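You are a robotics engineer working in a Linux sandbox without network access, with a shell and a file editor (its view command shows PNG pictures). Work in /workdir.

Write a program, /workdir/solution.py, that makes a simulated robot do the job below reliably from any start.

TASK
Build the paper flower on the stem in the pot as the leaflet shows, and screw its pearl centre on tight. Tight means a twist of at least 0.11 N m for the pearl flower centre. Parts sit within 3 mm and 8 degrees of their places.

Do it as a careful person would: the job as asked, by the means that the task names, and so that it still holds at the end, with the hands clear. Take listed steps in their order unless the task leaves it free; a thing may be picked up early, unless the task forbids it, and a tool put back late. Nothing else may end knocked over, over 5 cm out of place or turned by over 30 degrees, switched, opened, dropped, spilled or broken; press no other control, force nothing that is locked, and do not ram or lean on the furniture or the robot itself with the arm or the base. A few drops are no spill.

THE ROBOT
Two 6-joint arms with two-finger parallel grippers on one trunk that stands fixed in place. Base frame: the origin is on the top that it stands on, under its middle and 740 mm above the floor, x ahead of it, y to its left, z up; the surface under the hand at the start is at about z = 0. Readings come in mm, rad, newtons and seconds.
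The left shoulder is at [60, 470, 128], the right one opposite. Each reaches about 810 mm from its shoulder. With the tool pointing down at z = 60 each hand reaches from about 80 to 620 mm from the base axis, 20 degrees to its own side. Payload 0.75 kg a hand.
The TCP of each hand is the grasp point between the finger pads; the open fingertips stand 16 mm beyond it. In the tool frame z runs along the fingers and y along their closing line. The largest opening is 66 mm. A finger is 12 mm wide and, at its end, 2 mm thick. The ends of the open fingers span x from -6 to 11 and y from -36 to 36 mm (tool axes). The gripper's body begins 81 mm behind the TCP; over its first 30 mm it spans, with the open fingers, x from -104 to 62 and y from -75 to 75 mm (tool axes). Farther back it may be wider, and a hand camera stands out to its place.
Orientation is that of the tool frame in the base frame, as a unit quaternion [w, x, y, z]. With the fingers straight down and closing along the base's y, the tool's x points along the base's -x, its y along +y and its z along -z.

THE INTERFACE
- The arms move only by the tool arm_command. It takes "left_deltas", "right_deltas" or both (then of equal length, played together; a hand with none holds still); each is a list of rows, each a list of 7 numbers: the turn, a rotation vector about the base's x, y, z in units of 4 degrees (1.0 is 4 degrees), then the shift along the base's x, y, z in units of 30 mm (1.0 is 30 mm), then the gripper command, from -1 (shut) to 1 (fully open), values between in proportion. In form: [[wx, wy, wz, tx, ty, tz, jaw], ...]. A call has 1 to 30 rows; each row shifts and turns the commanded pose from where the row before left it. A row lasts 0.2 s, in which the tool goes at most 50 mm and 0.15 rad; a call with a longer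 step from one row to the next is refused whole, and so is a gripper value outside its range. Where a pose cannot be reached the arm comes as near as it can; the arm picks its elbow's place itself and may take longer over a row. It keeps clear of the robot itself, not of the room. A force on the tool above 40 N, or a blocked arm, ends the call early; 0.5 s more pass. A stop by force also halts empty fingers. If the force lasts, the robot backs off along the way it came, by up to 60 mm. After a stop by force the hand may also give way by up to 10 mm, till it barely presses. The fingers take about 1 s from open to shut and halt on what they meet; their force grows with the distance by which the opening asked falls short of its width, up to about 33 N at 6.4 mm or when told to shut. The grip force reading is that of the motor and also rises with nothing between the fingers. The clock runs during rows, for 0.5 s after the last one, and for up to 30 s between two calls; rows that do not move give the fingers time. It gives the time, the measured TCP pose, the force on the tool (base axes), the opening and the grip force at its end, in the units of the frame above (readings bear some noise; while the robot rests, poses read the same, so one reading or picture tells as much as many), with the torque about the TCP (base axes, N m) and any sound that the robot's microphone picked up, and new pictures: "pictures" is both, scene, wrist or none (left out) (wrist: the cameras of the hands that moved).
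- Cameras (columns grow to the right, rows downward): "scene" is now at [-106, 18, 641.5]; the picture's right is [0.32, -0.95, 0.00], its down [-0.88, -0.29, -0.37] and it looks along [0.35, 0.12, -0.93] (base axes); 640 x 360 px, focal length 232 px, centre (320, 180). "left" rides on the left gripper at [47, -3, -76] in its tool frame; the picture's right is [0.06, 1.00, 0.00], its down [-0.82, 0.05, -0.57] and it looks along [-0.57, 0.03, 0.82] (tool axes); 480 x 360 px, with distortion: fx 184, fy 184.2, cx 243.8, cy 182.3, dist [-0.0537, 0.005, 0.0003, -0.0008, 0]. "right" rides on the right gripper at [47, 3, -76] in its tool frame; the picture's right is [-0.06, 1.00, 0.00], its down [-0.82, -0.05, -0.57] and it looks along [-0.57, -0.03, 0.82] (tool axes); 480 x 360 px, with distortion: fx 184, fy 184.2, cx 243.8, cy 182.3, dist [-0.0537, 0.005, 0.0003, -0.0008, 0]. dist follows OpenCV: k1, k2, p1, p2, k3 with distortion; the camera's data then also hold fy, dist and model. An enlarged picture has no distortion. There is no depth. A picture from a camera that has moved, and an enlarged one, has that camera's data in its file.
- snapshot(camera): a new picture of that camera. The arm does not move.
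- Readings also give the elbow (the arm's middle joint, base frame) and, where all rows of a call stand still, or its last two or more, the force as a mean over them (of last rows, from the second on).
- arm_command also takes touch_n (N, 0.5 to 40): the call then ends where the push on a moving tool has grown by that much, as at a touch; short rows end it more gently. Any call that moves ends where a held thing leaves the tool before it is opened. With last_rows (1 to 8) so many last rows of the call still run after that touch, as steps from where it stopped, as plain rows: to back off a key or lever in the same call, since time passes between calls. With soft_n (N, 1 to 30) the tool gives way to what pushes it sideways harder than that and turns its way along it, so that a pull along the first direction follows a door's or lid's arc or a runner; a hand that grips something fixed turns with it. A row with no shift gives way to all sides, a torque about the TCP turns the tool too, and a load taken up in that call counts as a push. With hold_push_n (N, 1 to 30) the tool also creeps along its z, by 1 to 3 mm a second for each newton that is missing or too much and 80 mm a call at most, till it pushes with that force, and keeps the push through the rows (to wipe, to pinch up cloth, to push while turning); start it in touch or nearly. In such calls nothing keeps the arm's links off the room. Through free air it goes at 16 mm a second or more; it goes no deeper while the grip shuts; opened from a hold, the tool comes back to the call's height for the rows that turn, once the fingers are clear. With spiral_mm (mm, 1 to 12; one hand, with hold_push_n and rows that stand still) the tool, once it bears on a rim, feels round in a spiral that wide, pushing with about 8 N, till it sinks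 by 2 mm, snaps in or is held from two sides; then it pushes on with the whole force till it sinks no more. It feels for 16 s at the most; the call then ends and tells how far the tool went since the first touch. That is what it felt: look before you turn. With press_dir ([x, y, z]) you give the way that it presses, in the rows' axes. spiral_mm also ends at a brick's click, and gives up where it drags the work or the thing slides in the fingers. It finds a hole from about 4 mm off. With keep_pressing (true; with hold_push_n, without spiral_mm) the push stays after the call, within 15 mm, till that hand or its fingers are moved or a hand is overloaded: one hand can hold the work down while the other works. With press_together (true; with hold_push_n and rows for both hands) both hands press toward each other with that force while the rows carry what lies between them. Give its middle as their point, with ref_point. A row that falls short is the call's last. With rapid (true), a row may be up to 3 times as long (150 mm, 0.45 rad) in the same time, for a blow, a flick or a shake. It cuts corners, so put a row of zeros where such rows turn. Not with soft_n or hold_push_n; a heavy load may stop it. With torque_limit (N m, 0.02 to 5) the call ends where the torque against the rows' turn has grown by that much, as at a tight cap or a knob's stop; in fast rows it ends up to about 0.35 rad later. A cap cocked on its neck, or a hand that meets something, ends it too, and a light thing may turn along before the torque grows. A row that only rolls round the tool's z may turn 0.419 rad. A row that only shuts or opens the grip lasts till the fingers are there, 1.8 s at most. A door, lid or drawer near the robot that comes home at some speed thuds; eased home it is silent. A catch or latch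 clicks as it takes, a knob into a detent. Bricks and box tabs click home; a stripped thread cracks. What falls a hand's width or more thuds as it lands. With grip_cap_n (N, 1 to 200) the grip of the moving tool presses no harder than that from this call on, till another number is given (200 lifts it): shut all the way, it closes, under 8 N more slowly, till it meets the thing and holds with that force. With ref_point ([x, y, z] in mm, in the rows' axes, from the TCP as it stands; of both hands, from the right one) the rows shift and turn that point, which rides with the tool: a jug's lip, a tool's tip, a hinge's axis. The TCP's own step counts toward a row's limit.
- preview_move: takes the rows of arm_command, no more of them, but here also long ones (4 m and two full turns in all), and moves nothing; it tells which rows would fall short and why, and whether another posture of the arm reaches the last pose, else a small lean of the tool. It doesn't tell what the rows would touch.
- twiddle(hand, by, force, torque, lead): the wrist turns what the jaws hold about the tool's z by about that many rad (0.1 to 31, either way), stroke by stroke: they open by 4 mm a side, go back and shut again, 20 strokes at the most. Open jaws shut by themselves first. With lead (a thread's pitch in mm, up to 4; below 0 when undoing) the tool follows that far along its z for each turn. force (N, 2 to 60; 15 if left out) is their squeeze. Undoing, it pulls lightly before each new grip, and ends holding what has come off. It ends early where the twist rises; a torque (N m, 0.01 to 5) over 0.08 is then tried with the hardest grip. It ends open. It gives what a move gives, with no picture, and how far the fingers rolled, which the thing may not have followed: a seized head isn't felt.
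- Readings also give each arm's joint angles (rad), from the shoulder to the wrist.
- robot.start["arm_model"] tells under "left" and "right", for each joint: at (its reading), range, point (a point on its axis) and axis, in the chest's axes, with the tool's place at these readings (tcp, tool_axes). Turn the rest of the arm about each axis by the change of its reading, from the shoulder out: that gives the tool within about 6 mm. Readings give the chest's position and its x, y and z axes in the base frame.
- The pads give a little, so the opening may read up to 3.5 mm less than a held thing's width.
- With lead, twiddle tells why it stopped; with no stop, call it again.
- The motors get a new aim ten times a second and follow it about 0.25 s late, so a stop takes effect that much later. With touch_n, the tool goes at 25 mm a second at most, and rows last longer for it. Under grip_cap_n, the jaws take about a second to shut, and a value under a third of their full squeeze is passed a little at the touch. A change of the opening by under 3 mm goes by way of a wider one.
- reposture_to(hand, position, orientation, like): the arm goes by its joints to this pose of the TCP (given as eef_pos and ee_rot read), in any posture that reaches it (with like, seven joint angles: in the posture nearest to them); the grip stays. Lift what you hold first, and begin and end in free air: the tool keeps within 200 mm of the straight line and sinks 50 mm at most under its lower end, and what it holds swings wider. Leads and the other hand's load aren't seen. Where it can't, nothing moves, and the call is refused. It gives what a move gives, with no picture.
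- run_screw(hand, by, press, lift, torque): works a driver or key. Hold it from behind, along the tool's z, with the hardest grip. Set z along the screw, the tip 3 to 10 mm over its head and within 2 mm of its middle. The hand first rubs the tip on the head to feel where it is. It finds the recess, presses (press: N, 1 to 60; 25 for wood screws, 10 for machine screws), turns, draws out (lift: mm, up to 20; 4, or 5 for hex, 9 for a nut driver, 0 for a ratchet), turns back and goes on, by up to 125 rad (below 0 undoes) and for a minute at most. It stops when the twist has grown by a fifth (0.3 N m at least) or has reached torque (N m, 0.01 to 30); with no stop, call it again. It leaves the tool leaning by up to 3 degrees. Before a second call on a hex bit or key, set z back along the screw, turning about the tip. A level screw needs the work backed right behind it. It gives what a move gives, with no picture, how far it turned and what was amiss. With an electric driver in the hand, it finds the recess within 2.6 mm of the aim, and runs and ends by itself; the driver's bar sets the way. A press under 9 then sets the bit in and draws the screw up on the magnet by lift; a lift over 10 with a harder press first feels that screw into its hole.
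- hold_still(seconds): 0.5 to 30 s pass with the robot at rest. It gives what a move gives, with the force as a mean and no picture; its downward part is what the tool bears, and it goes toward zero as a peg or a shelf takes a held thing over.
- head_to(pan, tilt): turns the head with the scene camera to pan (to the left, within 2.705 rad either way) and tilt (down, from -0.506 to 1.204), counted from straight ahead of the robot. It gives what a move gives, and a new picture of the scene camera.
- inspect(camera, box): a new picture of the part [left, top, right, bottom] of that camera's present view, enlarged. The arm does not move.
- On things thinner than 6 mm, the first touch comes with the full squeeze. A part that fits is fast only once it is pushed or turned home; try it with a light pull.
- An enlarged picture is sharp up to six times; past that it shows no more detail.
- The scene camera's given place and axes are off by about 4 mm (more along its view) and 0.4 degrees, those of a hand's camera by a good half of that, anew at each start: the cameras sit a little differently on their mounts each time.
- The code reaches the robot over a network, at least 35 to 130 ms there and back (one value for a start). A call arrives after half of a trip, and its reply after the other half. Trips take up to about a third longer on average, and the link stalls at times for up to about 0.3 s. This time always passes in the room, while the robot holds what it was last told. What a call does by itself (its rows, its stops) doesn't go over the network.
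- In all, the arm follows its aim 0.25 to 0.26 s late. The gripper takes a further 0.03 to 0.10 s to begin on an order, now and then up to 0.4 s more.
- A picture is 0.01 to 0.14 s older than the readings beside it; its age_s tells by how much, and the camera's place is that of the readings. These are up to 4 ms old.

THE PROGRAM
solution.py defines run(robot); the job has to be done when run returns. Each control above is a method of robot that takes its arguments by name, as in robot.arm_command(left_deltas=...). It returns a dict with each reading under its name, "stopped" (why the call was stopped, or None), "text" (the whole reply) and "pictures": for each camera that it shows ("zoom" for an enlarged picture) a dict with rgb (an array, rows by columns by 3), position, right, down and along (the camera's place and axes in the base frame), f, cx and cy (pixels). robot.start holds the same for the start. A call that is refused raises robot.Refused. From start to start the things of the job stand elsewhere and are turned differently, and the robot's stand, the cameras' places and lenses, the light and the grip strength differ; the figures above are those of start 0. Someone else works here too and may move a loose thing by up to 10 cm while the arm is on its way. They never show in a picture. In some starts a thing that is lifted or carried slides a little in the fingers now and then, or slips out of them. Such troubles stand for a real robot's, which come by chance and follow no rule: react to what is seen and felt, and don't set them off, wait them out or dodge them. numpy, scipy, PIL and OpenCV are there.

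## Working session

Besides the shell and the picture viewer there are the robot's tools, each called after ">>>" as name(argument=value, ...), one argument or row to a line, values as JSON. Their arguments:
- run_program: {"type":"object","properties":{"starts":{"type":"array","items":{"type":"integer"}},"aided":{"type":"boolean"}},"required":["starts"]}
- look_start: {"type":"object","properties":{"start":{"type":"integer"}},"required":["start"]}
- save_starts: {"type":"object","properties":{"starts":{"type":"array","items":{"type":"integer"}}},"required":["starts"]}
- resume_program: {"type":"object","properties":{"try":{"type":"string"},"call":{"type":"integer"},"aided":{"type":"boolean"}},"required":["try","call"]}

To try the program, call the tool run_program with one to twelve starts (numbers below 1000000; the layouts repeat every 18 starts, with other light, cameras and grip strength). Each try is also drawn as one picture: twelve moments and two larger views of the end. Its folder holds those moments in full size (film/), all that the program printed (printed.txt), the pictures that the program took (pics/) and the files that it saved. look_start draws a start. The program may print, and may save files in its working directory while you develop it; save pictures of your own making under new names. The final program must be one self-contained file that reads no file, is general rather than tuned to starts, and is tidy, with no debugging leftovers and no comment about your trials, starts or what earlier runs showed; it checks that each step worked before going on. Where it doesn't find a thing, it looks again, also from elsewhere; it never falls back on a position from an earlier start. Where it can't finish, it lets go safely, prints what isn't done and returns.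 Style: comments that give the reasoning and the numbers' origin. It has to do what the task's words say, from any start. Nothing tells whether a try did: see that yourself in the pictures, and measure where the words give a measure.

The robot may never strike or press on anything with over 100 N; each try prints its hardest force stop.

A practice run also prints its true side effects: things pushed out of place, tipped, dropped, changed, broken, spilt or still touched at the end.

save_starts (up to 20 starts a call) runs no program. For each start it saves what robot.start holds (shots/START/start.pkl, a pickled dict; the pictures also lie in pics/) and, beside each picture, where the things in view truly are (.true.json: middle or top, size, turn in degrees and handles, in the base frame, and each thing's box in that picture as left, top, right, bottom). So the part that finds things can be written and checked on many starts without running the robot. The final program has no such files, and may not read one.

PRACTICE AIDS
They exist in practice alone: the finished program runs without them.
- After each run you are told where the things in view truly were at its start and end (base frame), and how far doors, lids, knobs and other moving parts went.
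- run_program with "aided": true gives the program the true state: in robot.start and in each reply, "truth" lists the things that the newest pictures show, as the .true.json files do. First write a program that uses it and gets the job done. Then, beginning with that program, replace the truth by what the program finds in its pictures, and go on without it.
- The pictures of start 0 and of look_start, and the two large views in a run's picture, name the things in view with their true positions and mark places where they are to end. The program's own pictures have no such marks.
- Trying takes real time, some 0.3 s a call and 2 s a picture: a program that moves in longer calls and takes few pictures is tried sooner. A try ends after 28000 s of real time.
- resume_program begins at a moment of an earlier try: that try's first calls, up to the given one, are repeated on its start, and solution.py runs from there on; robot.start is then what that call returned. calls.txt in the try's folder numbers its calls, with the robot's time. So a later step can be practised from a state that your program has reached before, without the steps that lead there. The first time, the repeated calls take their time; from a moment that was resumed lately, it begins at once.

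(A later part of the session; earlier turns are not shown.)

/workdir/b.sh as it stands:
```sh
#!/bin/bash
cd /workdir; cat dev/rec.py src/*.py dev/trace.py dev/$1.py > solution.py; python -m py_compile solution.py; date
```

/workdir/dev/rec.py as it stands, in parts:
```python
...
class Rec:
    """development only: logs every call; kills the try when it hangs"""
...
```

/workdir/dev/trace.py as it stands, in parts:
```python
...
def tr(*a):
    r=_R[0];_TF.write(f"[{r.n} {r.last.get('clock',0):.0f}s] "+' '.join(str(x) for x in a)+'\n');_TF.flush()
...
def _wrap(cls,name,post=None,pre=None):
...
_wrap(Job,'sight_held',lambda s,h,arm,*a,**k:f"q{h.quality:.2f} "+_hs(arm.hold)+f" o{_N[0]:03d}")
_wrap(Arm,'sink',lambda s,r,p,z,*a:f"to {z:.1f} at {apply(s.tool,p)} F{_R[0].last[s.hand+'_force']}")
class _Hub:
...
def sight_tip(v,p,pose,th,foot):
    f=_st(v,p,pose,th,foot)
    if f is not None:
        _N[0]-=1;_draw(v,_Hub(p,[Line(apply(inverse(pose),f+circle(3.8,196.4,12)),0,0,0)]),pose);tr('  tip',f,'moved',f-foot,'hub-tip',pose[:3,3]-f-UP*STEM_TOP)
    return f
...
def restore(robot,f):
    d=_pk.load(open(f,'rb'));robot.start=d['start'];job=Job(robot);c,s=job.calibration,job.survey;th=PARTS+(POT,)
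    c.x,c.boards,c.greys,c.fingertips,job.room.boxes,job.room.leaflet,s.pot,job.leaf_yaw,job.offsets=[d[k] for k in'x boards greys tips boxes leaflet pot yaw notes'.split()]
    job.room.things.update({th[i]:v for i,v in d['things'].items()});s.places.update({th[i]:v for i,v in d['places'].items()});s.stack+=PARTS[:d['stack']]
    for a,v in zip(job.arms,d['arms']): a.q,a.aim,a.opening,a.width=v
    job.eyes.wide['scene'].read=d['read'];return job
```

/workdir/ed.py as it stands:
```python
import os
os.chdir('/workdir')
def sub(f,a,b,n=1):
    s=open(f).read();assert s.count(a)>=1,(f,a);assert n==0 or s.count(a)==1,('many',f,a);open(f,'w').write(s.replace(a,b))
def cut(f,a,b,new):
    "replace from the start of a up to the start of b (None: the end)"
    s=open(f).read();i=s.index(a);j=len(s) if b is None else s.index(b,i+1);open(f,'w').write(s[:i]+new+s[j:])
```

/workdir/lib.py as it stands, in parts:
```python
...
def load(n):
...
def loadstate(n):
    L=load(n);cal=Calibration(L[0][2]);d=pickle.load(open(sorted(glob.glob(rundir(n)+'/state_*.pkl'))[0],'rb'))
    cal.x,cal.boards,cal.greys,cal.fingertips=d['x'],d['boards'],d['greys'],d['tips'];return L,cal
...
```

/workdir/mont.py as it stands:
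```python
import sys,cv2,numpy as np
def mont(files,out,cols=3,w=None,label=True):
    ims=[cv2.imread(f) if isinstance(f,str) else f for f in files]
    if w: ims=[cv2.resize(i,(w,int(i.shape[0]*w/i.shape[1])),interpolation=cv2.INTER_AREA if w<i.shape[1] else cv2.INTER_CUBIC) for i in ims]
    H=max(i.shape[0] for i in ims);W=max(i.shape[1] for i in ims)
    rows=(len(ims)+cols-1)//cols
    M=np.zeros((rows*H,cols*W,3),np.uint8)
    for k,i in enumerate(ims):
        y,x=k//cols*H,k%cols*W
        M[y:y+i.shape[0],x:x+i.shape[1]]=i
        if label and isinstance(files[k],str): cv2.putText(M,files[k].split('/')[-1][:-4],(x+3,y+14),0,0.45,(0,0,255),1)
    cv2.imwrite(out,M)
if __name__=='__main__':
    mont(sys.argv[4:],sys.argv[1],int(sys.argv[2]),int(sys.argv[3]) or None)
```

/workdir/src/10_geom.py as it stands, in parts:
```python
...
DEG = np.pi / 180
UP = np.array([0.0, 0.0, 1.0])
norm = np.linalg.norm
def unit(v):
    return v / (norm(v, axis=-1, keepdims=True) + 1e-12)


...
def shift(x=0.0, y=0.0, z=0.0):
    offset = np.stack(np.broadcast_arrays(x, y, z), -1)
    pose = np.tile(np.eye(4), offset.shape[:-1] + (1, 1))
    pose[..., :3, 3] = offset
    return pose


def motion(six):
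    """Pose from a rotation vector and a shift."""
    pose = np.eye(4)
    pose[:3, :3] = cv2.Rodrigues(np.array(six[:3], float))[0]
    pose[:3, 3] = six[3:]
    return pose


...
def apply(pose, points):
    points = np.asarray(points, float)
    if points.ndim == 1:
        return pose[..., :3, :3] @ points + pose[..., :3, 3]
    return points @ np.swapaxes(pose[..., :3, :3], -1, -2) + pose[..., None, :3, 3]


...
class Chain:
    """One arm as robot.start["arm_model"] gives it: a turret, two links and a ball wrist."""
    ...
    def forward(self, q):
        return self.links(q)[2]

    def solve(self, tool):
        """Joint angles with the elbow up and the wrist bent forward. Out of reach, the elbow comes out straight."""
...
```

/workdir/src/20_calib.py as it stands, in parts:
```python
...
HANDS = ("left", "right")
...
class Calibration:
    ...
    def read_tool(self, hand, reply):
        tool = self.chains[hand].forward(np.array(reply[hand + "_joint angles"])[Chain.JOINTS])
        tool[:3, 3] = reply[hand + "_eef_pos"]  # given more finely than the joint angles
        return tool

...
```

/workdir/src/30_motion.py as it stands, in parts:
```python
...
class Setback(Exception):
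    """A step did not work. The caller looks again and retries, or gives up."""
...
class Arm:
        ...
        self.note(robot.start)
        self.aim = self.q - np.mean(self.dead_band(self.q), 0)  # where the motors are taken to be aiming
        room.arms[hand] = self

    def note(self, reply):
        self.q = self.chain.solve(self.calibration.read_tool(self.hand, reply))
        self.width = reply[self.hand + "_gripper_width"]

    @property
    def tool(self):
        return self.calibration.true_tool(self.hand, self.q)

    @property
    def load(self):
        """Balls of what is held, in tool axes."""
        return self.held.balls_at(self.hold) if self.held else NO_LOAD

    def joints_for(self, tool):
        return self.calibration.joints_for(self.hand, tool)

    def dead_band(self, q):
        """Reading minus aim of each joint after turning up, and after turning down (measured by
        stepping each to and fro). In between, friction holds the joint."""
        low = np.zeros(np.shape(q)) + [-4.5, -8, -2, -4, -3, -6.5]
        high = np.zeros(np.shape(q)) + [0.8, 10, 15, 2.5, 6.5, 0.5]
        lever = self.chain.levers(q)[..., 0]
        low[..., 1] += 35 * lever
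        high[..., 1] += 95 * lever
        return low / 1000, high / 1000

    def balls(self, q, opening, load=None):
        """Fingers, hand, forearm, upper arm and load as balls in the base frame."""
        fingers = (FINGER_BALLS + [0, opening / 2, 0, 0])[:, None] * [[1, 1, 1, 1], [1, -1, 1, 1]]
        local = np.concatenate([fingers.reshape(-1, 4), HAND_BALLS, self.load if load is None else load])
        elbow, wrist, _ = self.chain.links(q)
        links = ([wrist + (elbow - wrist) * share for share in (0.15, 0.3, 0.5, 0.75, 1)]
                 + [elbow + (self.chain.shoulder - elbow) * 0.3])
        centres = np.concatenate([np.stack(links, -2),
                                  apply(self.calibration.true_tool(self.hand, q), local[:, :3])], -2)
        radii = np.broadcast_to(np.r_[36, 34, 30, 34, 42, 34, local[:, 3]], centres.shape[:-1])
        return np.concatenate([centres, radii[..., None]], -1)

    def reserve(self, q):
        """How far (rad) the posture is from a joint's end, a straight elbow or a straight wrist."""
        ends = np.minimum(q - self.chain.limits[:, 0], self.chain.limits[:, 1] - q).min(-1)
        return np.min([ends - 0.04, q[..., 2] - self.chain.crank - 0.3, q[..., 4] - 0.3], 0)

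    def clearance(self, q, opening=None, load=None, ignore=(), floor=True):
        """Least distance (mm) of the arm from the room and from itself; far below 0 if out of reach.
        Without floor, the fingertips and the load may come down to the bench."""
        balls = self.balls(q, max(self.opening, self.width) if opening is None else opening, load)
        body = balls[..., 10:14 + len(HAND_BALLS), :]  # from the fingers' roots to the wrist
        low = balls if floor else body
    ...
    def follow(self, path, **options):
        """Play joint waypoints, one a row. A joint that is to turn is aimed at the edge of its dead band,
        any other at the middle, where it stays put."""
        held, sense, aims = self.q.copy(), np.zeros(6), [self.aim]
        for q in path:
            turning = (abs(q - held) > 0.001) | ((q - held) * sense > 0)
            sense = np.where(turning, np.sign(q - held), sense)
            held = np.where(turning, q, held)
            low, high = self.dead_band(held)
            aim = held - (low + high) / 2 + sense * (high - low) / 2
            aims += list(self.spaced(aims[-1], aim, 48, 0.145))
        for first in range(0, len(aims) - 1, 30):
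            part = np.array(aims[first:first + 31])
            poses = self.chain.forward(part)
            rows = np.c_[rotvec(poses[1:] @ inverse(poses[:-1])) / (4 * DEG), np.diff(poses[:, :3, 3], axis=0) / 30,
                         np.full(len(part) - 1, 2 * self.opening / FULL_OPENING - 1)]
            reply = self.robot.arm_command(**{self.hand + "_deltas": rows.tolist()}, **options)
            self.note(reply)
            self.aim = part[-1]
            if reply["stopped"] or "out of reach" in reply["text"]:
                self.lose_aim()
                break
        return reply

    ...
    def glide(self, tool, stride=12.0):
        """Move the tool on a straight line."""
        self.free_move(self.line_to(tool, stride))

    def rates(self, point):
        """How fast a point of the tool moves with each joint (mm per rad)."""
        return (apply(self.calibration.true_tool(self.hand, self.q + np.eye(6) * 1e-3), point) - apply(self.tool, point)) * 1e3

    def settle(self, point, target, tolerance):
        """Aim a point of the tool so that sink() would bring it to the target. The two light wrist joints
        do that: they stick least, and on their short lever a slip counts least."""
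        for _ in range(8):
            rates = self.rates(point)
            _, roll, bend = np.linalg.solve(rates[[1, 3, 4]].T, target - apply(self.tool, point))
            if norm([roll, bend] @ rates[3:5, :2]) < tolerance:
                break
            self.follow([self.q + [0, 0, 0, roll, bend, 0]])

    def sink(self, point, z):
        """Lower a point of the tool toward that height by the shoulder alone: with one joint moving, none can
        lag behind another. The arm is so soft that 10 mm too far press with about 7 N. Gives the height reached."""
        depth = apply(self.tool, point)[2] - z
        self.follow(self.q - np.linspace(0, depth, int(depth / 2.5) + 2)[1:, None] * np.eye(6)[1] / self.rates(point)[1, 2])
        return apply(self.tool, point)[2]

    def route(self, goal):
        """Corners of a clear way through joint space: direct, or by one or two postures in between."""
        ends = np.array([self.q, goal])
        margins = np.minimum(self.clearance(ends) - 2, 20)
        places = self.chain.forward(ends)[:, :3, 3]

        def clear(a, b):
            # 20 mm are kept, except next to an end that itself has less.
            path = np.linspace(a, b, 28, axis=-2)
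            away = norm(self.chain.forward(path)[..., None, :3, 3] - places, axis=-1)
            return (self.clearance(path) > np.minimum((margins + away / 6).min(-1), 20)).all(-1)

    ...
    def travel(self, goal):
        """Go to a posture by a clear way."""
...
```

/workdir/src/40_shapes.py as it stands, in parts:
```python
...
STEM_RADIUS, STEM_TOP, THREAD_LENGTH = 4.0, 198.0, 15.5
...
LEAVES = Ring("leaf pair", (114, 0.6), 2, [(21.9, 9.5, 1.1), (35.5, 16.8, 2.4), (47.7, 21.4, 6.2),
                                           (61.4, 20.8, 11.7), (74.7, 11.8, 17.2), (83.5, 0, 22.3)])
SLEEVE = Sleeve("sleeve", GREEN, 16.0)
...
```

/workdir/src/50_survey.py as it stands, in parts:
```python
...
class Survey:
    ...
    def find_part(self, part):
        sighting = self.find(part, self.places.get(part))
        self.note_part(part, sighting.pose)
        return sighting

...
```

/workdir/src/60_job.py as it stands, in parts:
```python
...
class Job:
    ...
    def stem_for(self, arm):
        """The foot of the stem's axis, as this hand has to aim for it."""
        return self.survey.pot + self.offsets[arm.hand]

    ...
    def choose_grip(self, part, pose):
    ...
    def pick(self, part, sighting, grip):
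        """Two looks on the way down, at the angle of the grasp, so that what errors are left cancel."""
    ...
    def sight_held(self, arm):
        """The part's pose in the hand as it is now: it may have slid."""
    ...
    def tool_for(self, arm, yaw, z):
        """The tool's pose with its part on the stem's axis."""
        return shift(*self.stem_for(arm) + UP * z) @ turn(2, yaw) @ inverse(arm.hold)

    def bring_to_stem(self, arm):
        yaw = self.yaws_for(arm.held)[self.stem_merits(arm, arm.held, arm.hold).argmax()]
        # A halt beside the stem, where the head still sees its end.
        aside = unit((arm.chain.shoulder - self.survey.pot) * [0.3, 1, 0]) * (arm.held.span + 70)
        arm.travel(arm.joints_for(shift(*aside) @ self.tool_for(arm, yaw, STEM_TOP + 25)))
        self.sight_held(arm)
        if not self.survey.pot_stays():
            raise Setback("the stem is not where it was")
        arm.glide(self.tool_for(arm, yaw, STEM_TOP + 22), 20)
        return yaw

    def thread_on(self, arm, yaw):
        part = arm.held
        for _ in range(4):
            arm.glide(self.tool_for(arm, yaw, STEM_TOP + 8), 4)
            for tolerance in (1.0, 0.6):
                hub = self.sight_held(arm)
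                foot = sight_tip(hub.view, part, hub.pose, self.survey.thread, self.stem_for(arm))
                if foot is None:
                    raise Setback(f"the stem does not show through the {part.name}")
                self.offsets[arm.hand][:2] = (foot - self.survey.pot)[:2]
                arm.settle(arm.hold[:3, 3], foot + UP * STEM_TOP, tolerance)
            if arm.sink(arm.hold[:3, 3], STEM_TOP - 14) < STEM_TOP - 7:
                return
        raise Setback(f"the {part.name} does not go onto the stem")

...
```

```bash
cd /workdir && cat > /tmp/a.py <<'E'
from lib import *
for run,h,ks in (('13.1','right',[79,86,95,101]),('13.2','right',[82]),('13.2','left',[110]),('13.3','right',[82]),('13.3','left',[105,112])):
    L,cal=loadstate(run);ch=cal.chains[h]
    for k in ks:
        j=max(i for i in range(k) if L[i][0]=='arm_command')
        q0,q1=[ch.solve(cal.read_tool(h,L[i][2])) for i in (j,k)]
        print(run,k,q0,(q1-q0)*1000,L[k][2][h+'_wrist_torque'],L[j][2][h+'_force'],L[k][2][h+'_force'])
L,cal=loadstate('13.2')
for k in (124,125,126,127): print(len(L[k][1]['right_deltas']),L[k][2]['right_joint angles'],L[k][2]['text'][:300].split('clock')[0])
E
./py /tmp/a.py; ./py mont.py /tmp/m.png 4 400 runs/013_start3/o03[3-6].jpg runs/013_start1/o02[2468].jpg
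```

```text
13.1 79 [1.01 0.31 1.24 0.44 1.45 1.84] [-4.27 26.75 -0.53  9.03 -2.08 -2.34] [-0.05, 0.07, 0.07] [1.3, 2.6, -1.5] [-1.7, -7.4, 10.0]
13.1 86 [1.02 0.32 1.21 0.41 1.47 1.86] [-3.54 22.35  2.92  9.74 -4.13 -1.25] [0.13, -0.08, -0.01] [0.7, 2.0, -0.9] [-6.1, -12.4, 6.3]
13.1 95 [1.02 0.33 1.2  0.41 1.48 1.86] [-3.87 22.21  4.31 10.08 -6.22 -1.6 ] [-0.04, 0.06, 0.01] [4.2, 6.3, 2.9] [-3.6, -8.9, 9.2]
13.1 101 [1.02 0.32 1.22 0.41 1.46 1.85] [-2.68 19.11  2.01  8.06 -3.07 -2.56] [0.06, -0.02, -0.03] [3.3, 5.1, 1.9] [-4.5, -10.8, 8.1]
13.2 82 [0.87 0.51 0.91 0.25 1.3  2.52] [ 0.74 25.23  2.34 -0.2  -1.7   0.34] [-0.19, 0.09, 0.06] [1.4, 0.8, -0.1] [-1.8, -2.7, 4.2]
13.2 110 [ 0.99  0.44  0.93 -0.15  1.33 -2.69] [-1.59 29.89 -1.2   2.88 -0.64  0.21] [0.25, 0.24, 0.02] [-6.3, 7.7, -7.6] [1.7, -2.1, 6.2]
13.3 82 [ 1.45  0.27  1.28 -0.26  1.31 -2.14] [-0.23 37.72 -1.57  0.    3.83  0.07] [0.21, -0.05, 0.06] [0.1, -2.4, -2.5] [-1.2, -13.3, -3.4]
13.3 105 [1.07 0.3  1.18 0.47 1.62 1.77] [-1.26 23.27 -5.96 11.04  0.31 -2.25] [0.29, 0.13, -0.07] [-0.1, 1.4, -2.8] [-2.3, 6.0, 9.4]
13.3 112 [1.07 0.28 1.19 0.48 1.61 1.76] [-2.46 30.29  0.28 14.92 -7.2   0.05] [-0.03, 0.0, 0.07] [-0.2, -0.9, -2.2] [-5.2, 8.3, 6.9]
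6 [1.436, 0.33, 0.0, 1.688, 0.016, 1.534, -0.161] 
21 [0.888, 0.061, 0.0, 1.52, -0.049, 1.093, -3.058] 
1 [0.89, 0.061, 0.0, 1.52, -0.065, 1.08, -3.058] 
1 [0.892, 0.059, 0.0, 1.51, -0.068, 1.082, -3.06] 
```

View /tmp/m.png

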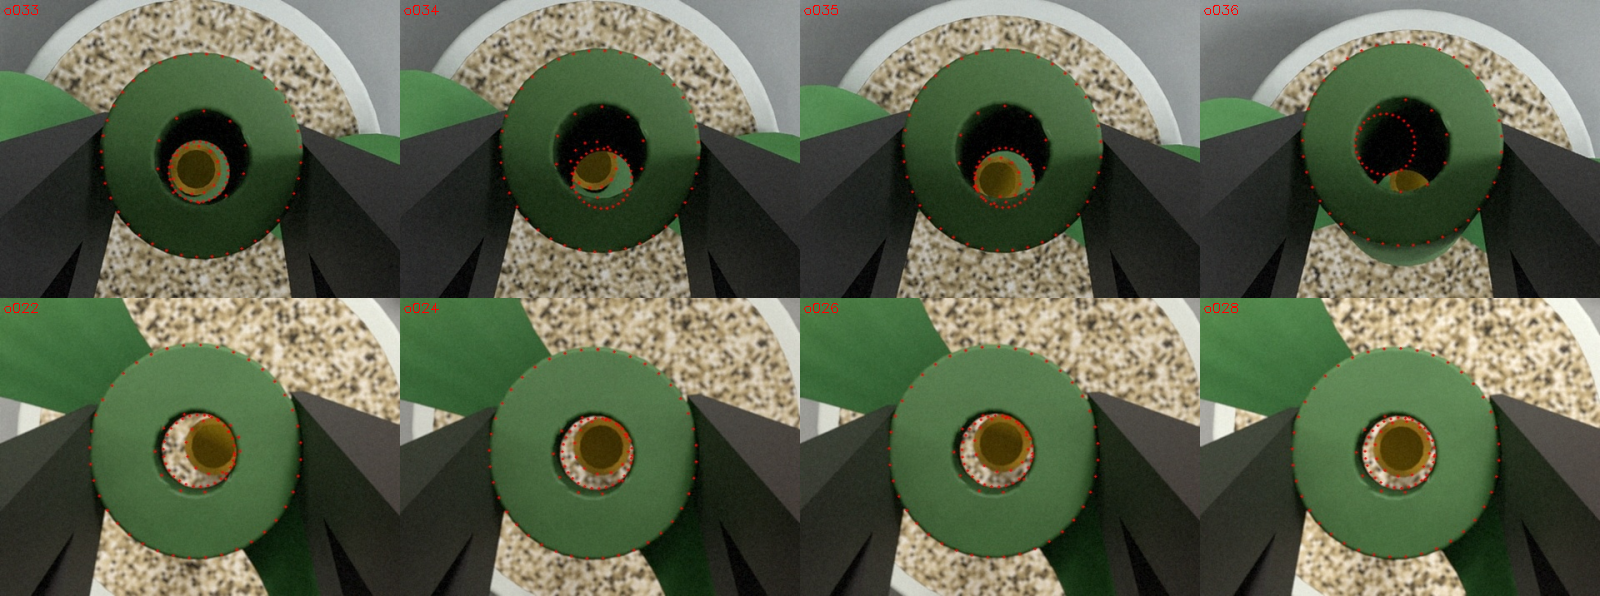

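```bash
cd /workdir && cat > /tmp/a.py <<'E'
from lib import *
L,cal=loadstate('13.2');print(cal.chains['right'].limits.T)
for k in (125,126,127): print(np.round(L[k][1]['right_deltas'][-1],3),L[k][2]['text'][-300:].replace('\n','|'))
E
./py /tmp/a.py
```

```text
[[-3.05 -1.82  0.03 -3.05 -1.83 -3.05]
 [ 3.05  1.22  3.11  3.05  2.2   3.05]]
[-0.24 -1.12  1.38  0.4  -0.19  0.37 -1.  ]  far as the arm can: row 21 (row 21: joint 6 at its end (1 is at the shoulder); short by 6.0 mm and 0.035 rad)|right joints allow a turn about the tool's z of: [6.109, 0.0]|chest position: [-0.0, 0.1, 127.9]|chest axes: [[1.0, 0.0, 0.0], [0.0, 1.0, 0.0], [0.0, 0.0, 1.0]]|head pan, tilt: [0.0, 1.049]
[-0.29 -0.11  0.47  0.3   0.07 -0.28 -1.  ] as far as the arm can: row 1 (row 1: joint 6 at its end (1 is at the shoulder); short by 8.0 mm and 0.035 rad)|right joints allow a turn about the tool's z of: [6.109, 0.0]|chest position: [-0.0, 0.1, 127.9]|chest axes: [[1.0, 0.0, 0.0], [0.0, 1.0, 0.0], [0.0, 0.0, 1.0]]|head pan, tilt: [0.0, 1.049]
[ 0.24 -0.25  0.43  0.09 -0.11  0.5  -1.  ] as far as the arm can: row 1 (row 1: joint 6 at its end (1 is at the shoulder); short by 9.0 mm and 0.035 rad)|right joints allow a turn about the tool's z of: [6.109, 0.0]|chest position: [-0.0, 0.1, 127.9]|chest axes: [[1.0, 0.0, 0.0], [0.0, 1.0, 0.0], [0.0, 0.0, 1.0]]|head pan, tilt: [0.0, 1.049]
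```

```bash
cd /workdir && python - <<'E'
from ed import *
sub('src/30_motion.py','''        for q in path:
            turning''','''        for q in np.clip(path, *(self.chain.limits + [0.015, -0.015]).T):
            turning''')
sub('src/30_motion.py','''        for first in range(0, len(aims) - 1, 30):
            part = np.array(aims[first:first + 31])
''','''        return self.play(aims[1:], **options)

    def play(self, aims, **options):
        """Send the motors through these aims."""
        for first in range(0, len(aims), 30):
            part = np.array([self.aim, *aims[first:first + 30]])
''')
sub('src/30_motion.py','''"out of reach" in reply''','''"as far as the arm can" in reply''')
cut('src/60_job.py','        # A halt beside','        return yaw','''        arm.travel(arm.joints_for(self.tool_for(arm, yaw, STEM_TOP + 35)))
''')
E
grep -o '.\{60\}out of reach.\{30\}' -a runs/00*/log.pkl | head -2
cat > dev/t7.py <<'E'
def run(robot):
    robot=_R[0]=Rec(robot,900);job=restore(robot,'/workdir/runs/013_start1/state_0.pkl');job.offsets={h:np.zeros(3) for h in HANDS}
    part=LEAVES;s=job.survey.find_part(part);g=job.choose_grip(part,s.pose);arm=g.arm;job.pick(part,s,g);yaw=job.bring_to_stem(arm)
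    offs=[(a,0) for a in (-3,-2.5,-2,-1.5,-1,-.5,0,.5,1,1.5,2)]+[(-.7,b) for b in (-2.5,-2,-1.5,-1,1,1.5,2,2.5)]
    for a,b in offs:
        arm.glide(job.tool_for(arm,yaw,STEM_TOP+6),4)
        hub=job.sight_held(arm);foot=sight_tip(hub.view,part,hub.pose,job.survey.thread,job.stem_for(arm));p=arm.hold[:3,3]
        u=unit(arm.tool[:3,2]*[1,1,0]);B=np.array([u,np.cross(UP,u),UP]);at=lambda:B@(apply(arm.tool,p)-foot-UP*STEM_TOP)
        arm.settle(p,foot+UP*STEM_TOP+np.array([a,b,0])@B,.35);o=[at()]
        for z in (-3,-8,-14):
            arm.sink(p,STEM_TOP+z);o.append(at())
        base=arm.aim.copy();r=arm.rates(p)
        for d in ((-2,0),(-4,0),(-2,3),(-2,-3),(2,0)):
            if at()[2]<-7: break
            dq=np.linalg.solve(r[3:5,:2].T,(np.r_[d,0]@B)[:2]);arm.play(np.linspace(arm.aim,base+np.r_[0,0,0,dq,0],4)[1:]);o+=[d,at()]
        print((a,b),*o,flush=True)
E
./b.sh t7; grep STATE runs/013_start1/trace.txt
```

```text
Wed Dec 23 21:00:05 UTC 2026
[60 0s] STATE 0 call 60
```

>>> resume_program(
  try="013_start1",
  call=60,
  aided=true,
)

```text
start 1: the program ran to its end; ended at 310 s after 206 calls; force stops 0; side effects: fl leaves is still touched; picture: runs/014_start1/film.png
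truly, at the start (base frame, mm): weighted flower pot middle [238.0, -17.0, 99.0], turned -1.0 degrees; green paper leaf pair middle [452.0, -240.0, 18.0], turned -68.0 degrees; green stem sleeve middle [473.0, 9.0, 23.0], turned 54.0 degrees; teal paper calyx middle [300.0, -328.0, 12.0], turned 83.0 degrees; large purple petal ring middle [490.0, 313.0, 21.0], turned 32.0 degrees; pink petal ring middle [263.0, 135.0, 18.0], turned -114.0 degrees; small white petal ring middle [141.0, -229.0, 7.0], turned 82.0 degrees; yellow stamen ring middle [416.0, -50.0, 6.0], turned -86.0 degrees; pearl flower centre middle [107.0, -97.0, 12.0], turned 26.0 degrees; leaf board middle [343.0, -235.0, 3.0], turned -90.0 degrees; petal board middle [346.0, 256.0, 3.0], turned -93.0 degrees; flower leaflet middle [624.0, -20.0, 133.0], turned -91.0 degrees; orange t-shirt middle [297.0, 537.0, 40.0], its own corners (two of the hem, then the upper outer ends) [[378.0, 557.0, 11.0], [298.0, 570.0, 6.0], [224.0, 604.0, 6.0], [329.0, 459.0, 11.0]], the middle of its top edge [217.0, 499.0, 16.0], 19% lying open
truly, at the end (base frame, mm): weighted flower pot middle [239.0, -16.0, 99.0], turned -1.0 degrees; green paper leaf pair middle [239.0, -16.0, 200.0], turned 174.0 degrees; green stem sleeve middle [473.0, 9.0, 23.0], turned 54.0 degrees; teal paper calyx middle [300.0, -328.0, 12.0], turned 83.0 degrees; large purple petal ring middle [490.0, 313.0, 21.0], turned 32.0 degrees; pink petal ring middle [263.0, 135.0, 18.0], turned -114.0 degrees; small white petal ring middle [141.0, -229.0, 7.0], turned 82.0 degrees; yellow stamen ring middle [416.0, -50.0, 6.0], turned -86.0 degrees; pearl flower centre middle [107.0, -97.0, 12.0], turned 26.0 degrees; orange t-shirt middle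 [297.0, 537.0, 40.0], its own corners (two of the hem, then the upper outer ends) [[378.0, 557.0, 11.0], [298.0, 570.0, 6.0], [224.0, 604.0, 6.0], [329.0, 459.0, 11.0]], the middle of its top edge [217.0, 499.0, 16.0], 19% lying open; leaf board middle [343.0, -235.0, 3.0], turned -90.0 degrees; t-shirt tray middle [383.0, 543.0, 23.0], turned -90.0 degrees; blue t-shirt middle [467.0, 549.0, 34.0], its own corners (two of the hem, then the upper outer ends) [[514.0, 572.0, 6.0], [501.0, 512.0, 5.0], [479.0, 470.0, 5.0], [436.0, 579.0, 5.0]], the middle of its top edge [480.0, 493.0, 33.0], 19% lying open; petal board middle [346.0, 256.0, 3.0], turned -93.0 degrees; flower leaflet middle [624.0, -20.0, 133.0], turned -91.0 degrees
(-3, 0) [-3.1  0.6  5.8] [-2.4 -0.5  0.1] [-1.9 -1.2 -1.7] [-0.9 -1.2 -2.7] (-2, 0) [-0.3 -1.  -3.1] (-4, 0) [ -0.6  -1.  -10.4]
(-2.5, 0) [-2.2  0.8  5. ] [-2.1 -0.6 -0.2] [-1.6 -1.4 -2.2] [-0.5 -1.2 -2.9] (-2, 0) [-0.2 -1.  -3.2] (-4, 0) [ -0.9  -0.6 -10.9]
(-2, 0) [-2.3 -1.4 -0.5] [-2.1 -1.7 -1.8] [-1.7 -1.8 -2.1] [-0.6 -1.7 -2.4] (-2, 0) [-0.3 -1.3 -2.9] (-4, 0) [-0.4 -0.9 -9.9]
(-1.5, 0) [-1.6  1.1  5.3] [-1.3 -0.9 -0.6] [-0.7 -1.2 -2.2] [-0.1 -1.3 -2.5] (-2, 0) [-0.1 -0.9 -2.7] (-4, 0) [ -0.3  -0.9 -11.6]
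(-1, 0) [-1.5  0.9  6.3] [-1.2 -0.2 -1.3] [-0.6 -0.5 -2.4] [ 0.4 -0.5 -8.6]
(-0.5, 0) [-1.1  1.1  6.3] [-0.7 -0.8 -0.6] [-0.6 -1.4 -3. ] [-0.1 -1.2 -3.4] (-2, 0) [-0.2 -1.1 -9.8]
(0, 0) [-0.1  1.3  7.3] [ 0.1 -0.  -1.6] [ 0.3 -0.9 -5.4] [  0.4  -0.6 -10.8]
(0.5, 0) [0.5 0.9 4.3] [ 1.  -0.6 -0.6] [ 1. -1. -3.] [ 1.1 -1.  -3.2] (-2, 0) [ 1.  -1.1 -3.4] (-4, 0) [ -0.   -1.3 -10.4]
(1, 0) [0.9 0.8 3.2] [ 0.8 -0.6 -1.4] [ 0.9 -1.2 -3.3] [ 0.9 -1.3 -3.5] (-2, 0) [ 0.8 -1.  -3.9] (-4, 0) [  0.1  -1.3 -12.2]
(1.5, 0) [1.2 0.7 5.1] [ 1.1 -1.3 -2.1] [ 1.7 -1.5 -2.6] [ 2.  -1.7 -2.7] (-2, 0) [ 1.5 -1.8 -3. ] (-4, 0) [  0.4  -1.2 -13.4]
(2, 0) [1.7 0.3 6.5] [ 2.  -1.6 -1.2] [ 2.2 -1.9 -2.3] [ 2.5 -2.4 -1.9] (-2, 0) [ 2.7 -2.5 -2. ] (-4, 0) [ 2.7 -2.6 -2. ] (-2, 3) [ 2.5 -2.4 -2. ] (-2, -3) [ 3.  -3.4 -2. ] (2, 0) [ 3.6 -3.5 -1.9]
(-0.7, -2.5) [-1.4 -1.4  8.4] [-1.  -2.9 -0.7] [-0.9 -3.  -0.8] [-0.6 -3.1 -0.8] (-2, 0) [-0.6 -3.3 -0.8] (-4, 0) [-0.4 -3.4 -1. ] (-2, 3) [-0.4 -3.4 -1. ] (-2, -3) [ 0.4 -4.7 -0.8] (2, 0) [ 1.1 -4.7 -0.7]
(-0.7, -2) [-1.1 -0.8  6.1] [-0.9 -2.1 -1.9] [-0.8 -2.1 -2. ] [-0.2 -2.1 -2.5] (-2, 0) [-0.2 -1.6 -2.9] (-4, 0) [ 0.  -1.2 -3.6] (-2, 3) [-0.4 -0.5 -9.5]
(-0.7, -1.5) [-0.9 -0.5  4.5] [-0.5 -1.3 -2.2] [-0.4 -1.6 -2.5] [-0.2 -1.4 -2.7] (-2, 0) [ -0.3  -1.8 -11.9]
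(-0.7, -1) [-0.8 -0.4  5.1] [-0.9 -1.3 -3.1] [-0.7 -1.3 -3.2] [-0.3 -0.9 -3.8] (-2, 0) [  0.1  -0.7 -11.4]
(-0.7, 1) [-0.8  1.7  5.4] [-0.1  0.6 -1.3] [-0.2 -0.3 -5.8] [  0.1  -0.7 -10.2]
(-0.7, 1.5) [-1.2  2.3  6.2] [-1.2  0.3 -0. ] [-0.8 -0.6 -3.4] [ 0.5 -1.3 -9.1]
(-0.7, 2) [-1.   2.9  6.1] [-0.9  1.5 -1.3] [-0.7  0.9 -2.8] [  0.2  -0.6 -12.7]
(-0.7, 2.5) [-0.4  2.8  5.4] [-0.   1.5 -3. ] [ 0.2  1.1 -3.5] [  0.3  -0.2 -11.4]
```

```bash
cd /workdir && python - <<'E'
from ed import *
cut('src/30_motion.py','    def settle(','    def route(','''    @property
    def strain(self):
        """How far each joint's aim lies beyond what friction accounts for: it presses on something."""
        low, high = self.dead_band(self.q)
        return self.aim - np.clip(self.aim, self.q - high, self.q - low)

    def nudge(self, point, step):
        """Move a point of the tool a little or, where it is held back, press that much harder. The shoulder
        lowers it. The two light wrist joints steer it: they stick least, and on their short lever a slip counts least."""
        turns = np.zeros(6)
        turns[[1, 3, 4]] = np.linalg.solve(self.rates(point)[[1, 3, 4]].T, step)
        turns[1] *= step[2] != 0
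        self.follow([self.q + self.strain + turns])

    def settle(self, point, target, tolerance):
        """Bring a point of the tool over the target."""
        for _ in range(8):
            miss = (target - apply(self.tool, point)) * [1, 1, 0]
            if norm(miss) < tolerance:
                break
            self.nudge(point, 0.8 * miss)

    def feed(self, point, target, overshoot=9.0):
        """Lower a point of the tool to the target in small steps, steering it back onto the plumb line each time:
        on a chamfer the soft wrist would swerve and jam. Gives up once it is held back by overshoot (mm; 10 press
        with about 7 N). Tells whether it got there."""
        stalls = 0
        for _ in range(40):
            miss = target - apply(self.tool, point)
            stalled = -self.strain @ self.rates(point)[:, 2] > overshoot
            stalls += stalled
            if miss[2] > -0.5 or stalls > 3:
                break
            self.nudge(point, np.r_[np.clip(miss[:2], -1.5, 1.5), 0 if stalled else -2])
        return miss[2] > -0.5

''')
cut('src/60_job.py','            for tolerance in','        raise Setback(f"the {part.name} does not go','''            for tolerance in (1.0, 0.6):
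                hub = self.sight_held(arm)
                foot = sight_tip(hub.view, part, hub.pose, self.survey.thread, self.stem_for(arm))
                if foot is None:
                    raise Setback(f"the stem does not show through the {part.name}")
                self.offsets[arm.hand][:2] = (foot - self.survey.pot)[:2]
                arm.settle(arm.hold[:3, 3], foot, tolerance)
            if arm.feed(arm.hold[:3, 3], foot + UP * (STEM_TOP - 9)):
                return
''')
sub('dev/trace.py','''_wrap(Arm,'sink',lambda s,r,p,z,*a:f"to {z:.1f} at {apply(s.tool,p)} F{_R[0].last[s.hand+'_force']}")''','''_NG=[]
def _ng(s,p,st): _NG.append(np.r_[apply(s.tool,p),-s.strain@s.rates(p)[:,2]])
_wrap(Arm,'nudge',None,_ng)
_wrap(Arm,'feed',lambda s,r,p,t,*a,**k:f"{r} "+' '.join('%.1f,%.1f,%.0f/%.0f'%tuple(x-np.r_[t[:2],STEM_TOP,0]) for x in _NG+[np.r_[apply(s.tool,p),0]]),lambda *a,**k:_NG.clear())''')
E
cat > dev/t7.py <<'E'
def run(robot):
    robot=_R[0]=Rec(robot,900);job=restore(robot,'/workdir/runs/013_start3/state_1.pkl')
    part=SLEEVE;s=job.survey.find_part(part);g=job.choose_grip(part,s.pose);arm=g.arm;job.pick(part,s,g);yaw=job.bring_to_stem(arm)
    offs=[(0,0)]*3+[(-.5,0),(.5,0),(0,.5),(0,-.5),(-1,0),(0,1),(0,-1),(1,0)]
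    for a,b in offs:
        arm.glide(job.tool_for(arm,yaw,STEM_TOP+7),4)
        hub=job.sight_held(arm);foot=sight_tip(hub.view,part,hub.pose,job.survey.thread,job.stem_for(arm));p=arm.hold[:3,3]
        u=unit(arm.tool[:3,2]*[1,1,0]);B=np.array([u,np.cross(UP,u),UP]);t=foot+UP*(STEM_TOP-9)+np.array([a,b,0])@B
        arm.settle(p,t,.6);tr(a,b,t-foot);arm.feed(p,t)
E
./b.sh t7
```

```text
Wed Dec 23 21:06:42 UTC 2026
```

>>> resume_program(
  try="013_start3",
  call=87,
  aided=true,
)

```text
start 3: the program ran to its end; ended at 298 s after 161 calls; force stops 0; side effects: fl sleeve is still touched; picture: runs/015_start3/film.png
truly, at the start (base frame, mm): weighted flower pot middle [187.0, 22.0, 99.0], turned 15.0 degrees; green paper leaf pair middle [478.0, -307.0, 18.0], turned 160.0 degrees; green stem sleeve middle [543.0, 306.0, 23.0], turned 176.0 degrees; teal paper calyx middle [439.0, -180.0, 12.0], turned -93.0 degrees; large purple petal ring middle [204.0, 231.0, 21.0], turned 144.0 degrees; pink petal ring middle [412.0, 149.0, 18.0], turned -79.0 degrees; small white petal ring middle [222.0, -261.0, 13.0], turned 105.0 degrees; yellow stamen ring middle [314.0, 7.0, 6.0], turned 135.0 degrees; pearl flower centre middle [135.0, -146.0, 12.0], turned 5.0 degrees; petal board middle [343.0, 265.0, 3.0], turned -90.0 degrees; leaf board middle [344.0, -226.0, 3.0], turned -90.0 degrees; orange t-shirt middle [297.0, 537.0, 40.0], its own corners (two of the hem, then the upper outer ends) [[378.0, 556.0, 11.0], [298.0, 570.0, 6.0], [224.0, 604.0, 6.0], [329.0, 459.0, 11.0]], the middle of its top edge [217.0, 499.0, 16.0], 19% lying open; flower leaflet middle [625.0, -32.0, 133.0], turned -90.0 degrees; t-shirt tray middle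 [383.0, 543.0, 23.0], turned -90.0 degrees; blue t-shirt middle [467.0, 549.0, 34.0], its own corners (two of the hem, then the upper outer ends) [[514.0, 572.0, 6.0], [501.0, 512.0, 5.0], [480.0, 470.0, 5.0], [436.0, 579.0, 5.0]], the middle of its top edge [480.0, 493.0, 33.0], 19% lying open
truly, at the end (base frame, mm): weighted flower pot middle [187.0, 22.0, 99.0], turned 15.0 degrees; green paper leaf pair middle [187.0, 22.0, 82.0], turned 120.0 degrees; green stem sleeve middle [187.0, 21.0, 212.0], turned -39.0 degrees; teal paper calyx middle [439.0, -180.0, 12.0], turned -93.0 degrees; large purple petal ring middle [204.0, 231.0, 21.0], turned 144.0 degrees; pink petal ring middle [412.0, 149.0, 18.0], turned -79.0 degrees; small white petal ring middle [222.0, -261.0, 13.0], turned 105.0 degrees; yellow stamen ring middle [314.0, 7.0, 6.0], turned 135.0 degrees; pearl flower centre middle [135.0, -146.0, 12.0], turned 5.0 degrees; petal board middle [343.0, 265.0, 3.0], turned -90.0 degrees; leaf board middle [344.0, -226.0, 3.0], turned -90.0 degrees
```

```bash
cd /workdir && grep "feed\|sight_held" runs/015_start3/trace.txt
```

```text
[12 0s] sight_held q0.90 [-12.4   0.7  44.7] lean 27.4 side -0.7 spin 107.8 o006
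[19 178s] feed True -0.3,0.2,0/0 -0.2,0.5,-2/0 0.2,0.1,-5/-0 0.1,-0.3,-7/0 0.2,0.2,-11/0
[21 0s] sight_held q0.91 [-12.2   0.6  43.6] lean 27.4 side -0.5 spin 107.8 o007
[29 186s] feed True -0.2,0.3,6/0 -0.3,0.6,5/1 0.1,-0.0,1/0 -0.0,0.3,-1/0 0.1,0.0,-3/0 0.5,-0.0,-6/0 -0.3,0.4,-9/0
[31 0s] sight_held q0.91 [-11.2  -0.1  42.7] lean 27.2 side -0.2 spin 107.8 o008
[48 202s] feed True -0.2,0.2,13/0 -0.2,-0.4,12/0 -0.0,0.0,9/0 0.1,0.2,8/1 0.0,0.4,7/2 0.2,0.4,5/3 -0.1,-0.1,1/1 -0.5,0.5,-1/3 -0.6,0.4,-2/3 0.2,-0.1,-7/0 0.1,0.3,-10/0
[50 0s] sight_held q0.90 [-12.2   0.5  44. ] lean 27.2 side -0.3 spin 107.8 o009
[65 216s] feed True 0.1,-0.2,4/0 -0.0,0.5,3/2 -0.7,0.6,1/2 -1.1,1.4,-1/2 0.3,-0.3,-4/1 0.1,-0.7,-7/1 0.0,-0.6,-8/2 0.1,0.5,-11/0
[67 0s] sight_held q0.91 [-12.1   0.4  44.1] lean 27.0 side -0.3 spin 107.8 o010
[78 227s] feed True 0.1,0.5,9/0 0.1,0.2,8/1 -1.3,-0.8,6/0 0.2,-0.1,3/0 -0.2,0.4,1/0 0.0,0.3,-0/1 0.3,-0.5,-3/0 0.3,-0.4,-5/1 -0.3,-0.2,-7/0 -0.3,0.2,-10/0
[80 0s] sight_held q0.90 [-11.6   0.4  42.9] lean 27.1 side 0.0 spin 107.8 o011
[98 244s] feed True -0.9,0.5,13/-0 0.7,-2.1,12/1 -0.3,-0.3,7/0 0.1,-0.3,4/0 -0.2,0.4,3/2 0.1,0.1,1/2 -0.3,-0.1,-4/0 -0.3,-0.1,-6/0 -0.3,0.1,-7/2 -0.3,-0.0,-7/3 -0.1,-0.2,-11/0
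[100 0s] sight_held q0.90 [-12.8   0.3  45.2] lean 27.6 side -0.2 spin 107.8 o012
[109 254s] feed True -0.5,-0.2,2/0 0.4,-0.7,-1/0 0.3,-0.3,-2/0 0.5,-0.0,-4/1 -0.2,-0.1,-5/1 -0.6,-0.1,-8/0 -0.3,0.1,-10/0
[111 0s] sight_held q0.88 [-12.3   0.4  45. ] lean 27.1 side 0.0 spin 107.8 o013
[122 265s] feed True -0.0,-0.4,9/0 -0.5,0.4,6/1 -0.5,0.8,3/0 -0.3,0.1,-0/-0 0.0,-0.1,-1/0 -0.1,-0.2,-1/2 -0.4,-0.0,-2/5 -0.5,-0.2,-6/2 -0.7,-0.0,-9/0
[124 0s] sight_held q0.90 [-12.6  -0.1  45.2] lean 27.1 side -0.2 spin 107.8 o014
[138 278s] feed True -0.2,-0.2,8/0 -0.8,0.8,7/2 -0.4,0.1,3/0 1.3,-0.6,1/1 0.5,-0.7,-1/1 -1.0,-0.9,-2/2 -0.3,0.3,-6/0 0.0,0.3,-9/0
[140 0s] sight_held q0.88 [-12.8   0.4  45.6] lean 27.2 side -0.2 spin 107.8 o015
[147 286s] feed True 0.1,-0.1,5/0 0.2,0.0,3/1 0.7,0.0,2/2 -0.3,0.0,-2/0 -0.4,-0.0,-3/1 -0.3,0.0,-3/3 1.0,0.1,-9/0
[149 0s] sight_held q0.89 [-12.8   0.2  45.2] lean 27.1 side 0.2 spin 107.8 o016
[161 298s] feed True 0.3,-0.3,12/-0 1.0,-1.5,9/0 -0.2,-0.6,6/0 -0.1,0.1,5/2 0.3,0.4,3/2 -0.3,0.5,0/2 -0.6,0.7,-2/2 0.9,0.0,-8/-0 0.1,0.8,-9/0
```

```bash
cd /workdir && grep "glide\|settle" runs/015_start3/trace.txt | cut -c1-110 | tail -22; cat > /tmp/a.py <<'E'
from lib import *
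L=load('15.3');_,cal=loadstate('13.3');h='left';ch=cal.chains[h];q0=None
for k in range(30,49):
    if L[k][0]!='arm_command':continue
    q=ch.solve(cal.read_tool(h,L[k][2]))
    if q0 is not None:
        r=np.array(L[k][1][h+'_deltas']).sum(0);T=ch.forward(q0);T2=T.copy();T2[:3,:3]=motion([*r[:3]*4*DEG,0,0,0])[:3,:3]@T[:3,:3];T2[:3,3]+=r[3:6]*30
        print(k,'daim',np.round((ch.solve(T2)-q0)*1000,1),'dq',np.round((q-q0)*1000,1))
    q0=q
E
./py /tmp/a.py
```

```text
[11 171s] glide left to [193.2  22.8 246.8] miss [ 0.2 -0.2 -1.7] F[1.2, -0.8, 4.1]
[15 174s] settle miss [-0.3  0.2  9.1]
[20 179s] glide left to [193.6  22.9 250.4] miss [ 0.3 -0.6 -1. ] F[5.9, -11.5, 4.8]
[23 181s] settle miss [-0.2  0.3 15. ]
[30 188s] glide left to [193.4  22.7 249.3] miss [ 0.7 -0.9  0.7] F[1.6, -1.9, -2.7]
[38 194s] settle miss [-0.2  0.2 21.6]
[49 204s] glide left to [193.4  23.3 248.1] miss [-0.1  0.4 -2. ] F[1.6, -0.2, -3.4]
[58 210s] settle miss [ 0.1 -0.2 12.8]
[66 218s] glide left to [193.4  22.7 249.7] miss [-1.3  0.2  2. ] F[-0.1, -0.3, -4.0]
[69 220s] settle miss [ 0.1  0.5 18. ]
[79 229s] glide left to [193.3  22.8 249.8] miss [-0.3 -1.7  1.7] F[1.1, -3.9, -2.3]
[88 236s] settle miss [-0.9  0.5 21.4]
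[99 246s] glide left to [193.4  22.5 248.5] miss [-0.6  0.4 -0.6] F[4.5, -10.9, 3.1]
[103 249s] settle miss [-0.5 -0.2 11.1]
[110 256s] glide left to [193.6  23.  251. ] miss [0.7 0.8 1.5] F[2.4, -5.0, -1.1]
[114 258s] settle miss [-0.  -0.4 17.7]
[123 266s] glide left to [193.7  22.8 250.7] miss [-1.8 -0.   0. ] F[0.6, -0.4, -3.7]
[131 272s] settle miss [-0.2 -0.2 16.5]
[139 280s] glide left to [193.2  23.1 251. ] miss [-0.4  0.  -0.9] F[6.1, -11.6, 5.4]
[141 281s] settle miss [ 0.1 -0.1 13.5]
[148 287s] glide left to [193.6  22.8 251.4] miss [-0. -1.  1.] F[1.1, 0.0, -4.5]
[153 291s] settle miss [ 0.3 -0.3 21. ]Traceback (most recent call last):
  File "/tmp/a.py", line 2, in <module>
    L=load('15.3');_,cal=loadstate('13.3');h='left';ch=cal.chains[h];q0=None
  File "/workdir/lib.py", line 19, in load
    for f,(kw,r) in zip(fs,rs): r['pictures'][c]=Pic(r['pictures'][c],file=f,camera=kw['camera'] if c=='zoom' else c)
                                                                                    ~~^^^^^^^^^^
KeyError: 'camera'
```

```bash
cd /workdir && sed -i "s/camera=kw\['camera'\] if c=='zoom'/camera=kw.get('camera','scene') if c=='zoom'/" lib.py && ./py /tmp/a.py
```

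```text
32 daim [ -0.2   0.3   3.5 -10.9  18.3   3.7] dq [ 0.2 -3.8 -2.4 -2.   4.9  0.7]
33 daim [ 0.3 17.6 -4.2 -3.7  6.9  1.3] dq [-0.  -4.2  1.2 -7.1 14.4 -0.4]
34 daim [ -0.1  -4.3   1.2   8.1 -12.2  -0.6] dq [ 0.3  2.2 -2.9  4.  -2.5  4.6]
35 daim [ 0.3  2.2 -3.  -6.1 -2.5  0.2] dq [-0.4  0.2 -0.8  2.  -3.3 -5. ]
36 daim [-0.4  0.1 -0.8 -2.5  0.7 -0.4] dq [-0.1 -1.7  1.9 -0.  -3.1 -0.7]
37 daim [-0.  -1.6  2.1 -2.5 10.2 -0.6] dq [-0.   1.3 -2.1 -7.   2.7  0.4]
38 daim [ 0.   1.3 -2.1  9.8  2.7  0.2] dq [-1.2 -1.2  1.4  6.9  1.4  0.6]
39 daim [-1.2 22.8 -0.4  1.7 -4.2  0.9] dq [ 0.6  4.8 -2.9  0.   1.6  1.4]
40 daim [ 0.6  4.5 -2.9 -4.7  8.6  1.5] dq [-0.7  4.3  1.8  0.   1.3 -1.1]
41 daim [-0.7  4.7  1.7 -0.1  1.3 -1.1] dq [ 0.6  2.  -0.3 -2.   1.   0.7]
42 daim [ 0.6  4.5 -0.3  2.7  1.   0.7] dq [-0.1  2.   1.   0.   1.   0.4]
43 daim [-0.1  4.6  0.9  0.  -0.2  0.4] dq [-0.4  3.3  2.1 -0.  -1.   0. ]
44 daim [-0.4  4.7  2.   5.   0.3  0. ] dq [ 0.1  7.7  2.   2.  -0.7 -0.3]
45 daim [ 0.1  4.3  1.9 -3.   1.3 -0.2] dq [-0.2  1.1  3.6  1.   0.4 -0.1]
46 daim [-0.2  4.2  3.6  1.  -1.7 -0.1] dq [-1.8  4.   0.2  4.1  1.4 -1.5]
47 daim [-1.7  4.1  0.2 -1.3 -5.7 -1.5] dq [ 0.1 11.4 -0.8 -2.   0.3  0.3]
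48 daim [ 0.1  5.2 -0.8  3.3  6.7  0.3] dq [-0.3  3.5  3.4 -0.  -0.5  0.9]
```

```bash
cd /workdir && cat > /tmp/a.py <<'E'
from lib import *
L=load('15.3');_,cal=loadstate('13.3');h='left';ch=cal.chains[h];q0=None
for k in range(30,43):
    if L[k][0]!='arm_command':continue
    r=L[k][2];qj=np.array(r[h+'_joint angles'])[Chain.JOINTS];q=ch.solve(cal.read_tool(h,r))
    T=shift(*r[h+'_eef_pos']);T[:3,:3]=Rotation.from_quat(np.roll(r[h+'_ee_rot'],-1)).as_matrix();q2=ch.solve(T)
    if q0 is None:q0=qj
    print(k,np.round((qj-q0)*1000),np.round((q-q0)*1000,1),np.round((q2-q0)*1000,1),ch.forward(qj)[:3,3]-r[h+'_eef_pos'],r['chest position'])
E
./py /tmp/a.py
```

```text
30 [0. 0. 0. 0. 0. 0.] [-1.  -0.2  1.1  0.1 -0.3 -1.3] [-1.5 -0.8  2.4  1.3 -1.5 -0.2] [-0.37 -0.25  0.23] [0.1, -0.1, 127.9]
32 [ 0. -5.  0. -2.  4.  0.] [-0.8 -4.  -1.2 -1.9  4.6 -0.6] [-0.5 -4.2 -1.2 -2.7  4.4  1.1] [-0.42  0.06  0.05] [0.1, -0.1, 127.9]
33 [ 0. -7. -4. -9. 21.  1.] [-0.8 -8.2 -0.1 -9.  19.  -0.9] [-0.9 -6.4 -2.8 -8.7 22.2  0.1] [-0.2  -0.39  0.62] [0.1, -0.1, 127.9]
34 [ 0. -7. -4. -5. 18.  5.] [-0.5 -6.  -3.  -5.  16.5  3.6] [-0.1 -6.  -3.4 -6.1 16.7  7. ] [-0.37  0.17  0.72] [0.1, -0.1, 127.9]
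35 [ 0. -7. -4. -3. 14.  0.] [-0.9 -5.9 -3.8 -3.  13.2 -1.4] [-0.6 -4.7 -5.8 -3.6 15.4  2.1] [-0.52  0.11  0.56] [0.1, -0.1, 127.9]
36 [ 0. -7. -5. -3. 12.  0.] [-1.  -7.5 -1.9 -3.  10.2 -2.1] [-0.9 -5.2 -5.4 -3.1 14.2 -0.4] [-0.37 -0.27  0.7 ] [0.1, -0.1, 127.9]
37 [  0.  -7.  -5. -10.  14.   0.] [ -1.   -6.2  -4.  -10.   12.9  -1.7] [ -0.4  -6.5  -4.1 -11.5  12.6   0.3] [-0.53  0.02  0.64] [0.1, -0.1, 127.9]
38 [-2. -7. -5. -3. 16.  0.] [-2.2 -7.4 -2.6 -3.  14.3 -1.1] [-2.  -6.4 -4.3 -3.5 16.2  1. ] [-0.06 -0.09  0.54] [0.1, -0.1, 127.9]
39 [-2. -3. -5. -3. 16.  0.] [-1.6 -2.6 -5.5 -3.  15.9  0.3] [-1.4 -2.5 -5.8 -3.6 16.1 -1. ] [0.08 0.17 0.04] [0.1, -0.1, 127.9]
40 [-2.  2. -5. -3. 18.  0.] [-2.3  1.7 -3.6 -3.  17.2 -0.8] [-2.4  2.1 -4.3 -2.8 18.   1.6] [-0.1  -0.13  0.26] [0.1, -0.1, 127.9]
41 [-2.  4. -5. -5. 19.  0.] [-1.7  3.6 -3.9 -5.  18.2 -0.1] [-2.2  5.1 -5.8 -3.8 20.7  1.4] [ 0.15 -0.01  0.17] [0.1, -0.1, 127.9]
42 [-2.  7. -4. -5. 19.  0.] [-1.8  5.6 -2.9 -5.  19.2  0.3] [-1.3  7.1 -5.6 -6.4 21.9  1.8] [ 0.25 -0.3  -0.29] [0.1, -0.1, 127.9]
```

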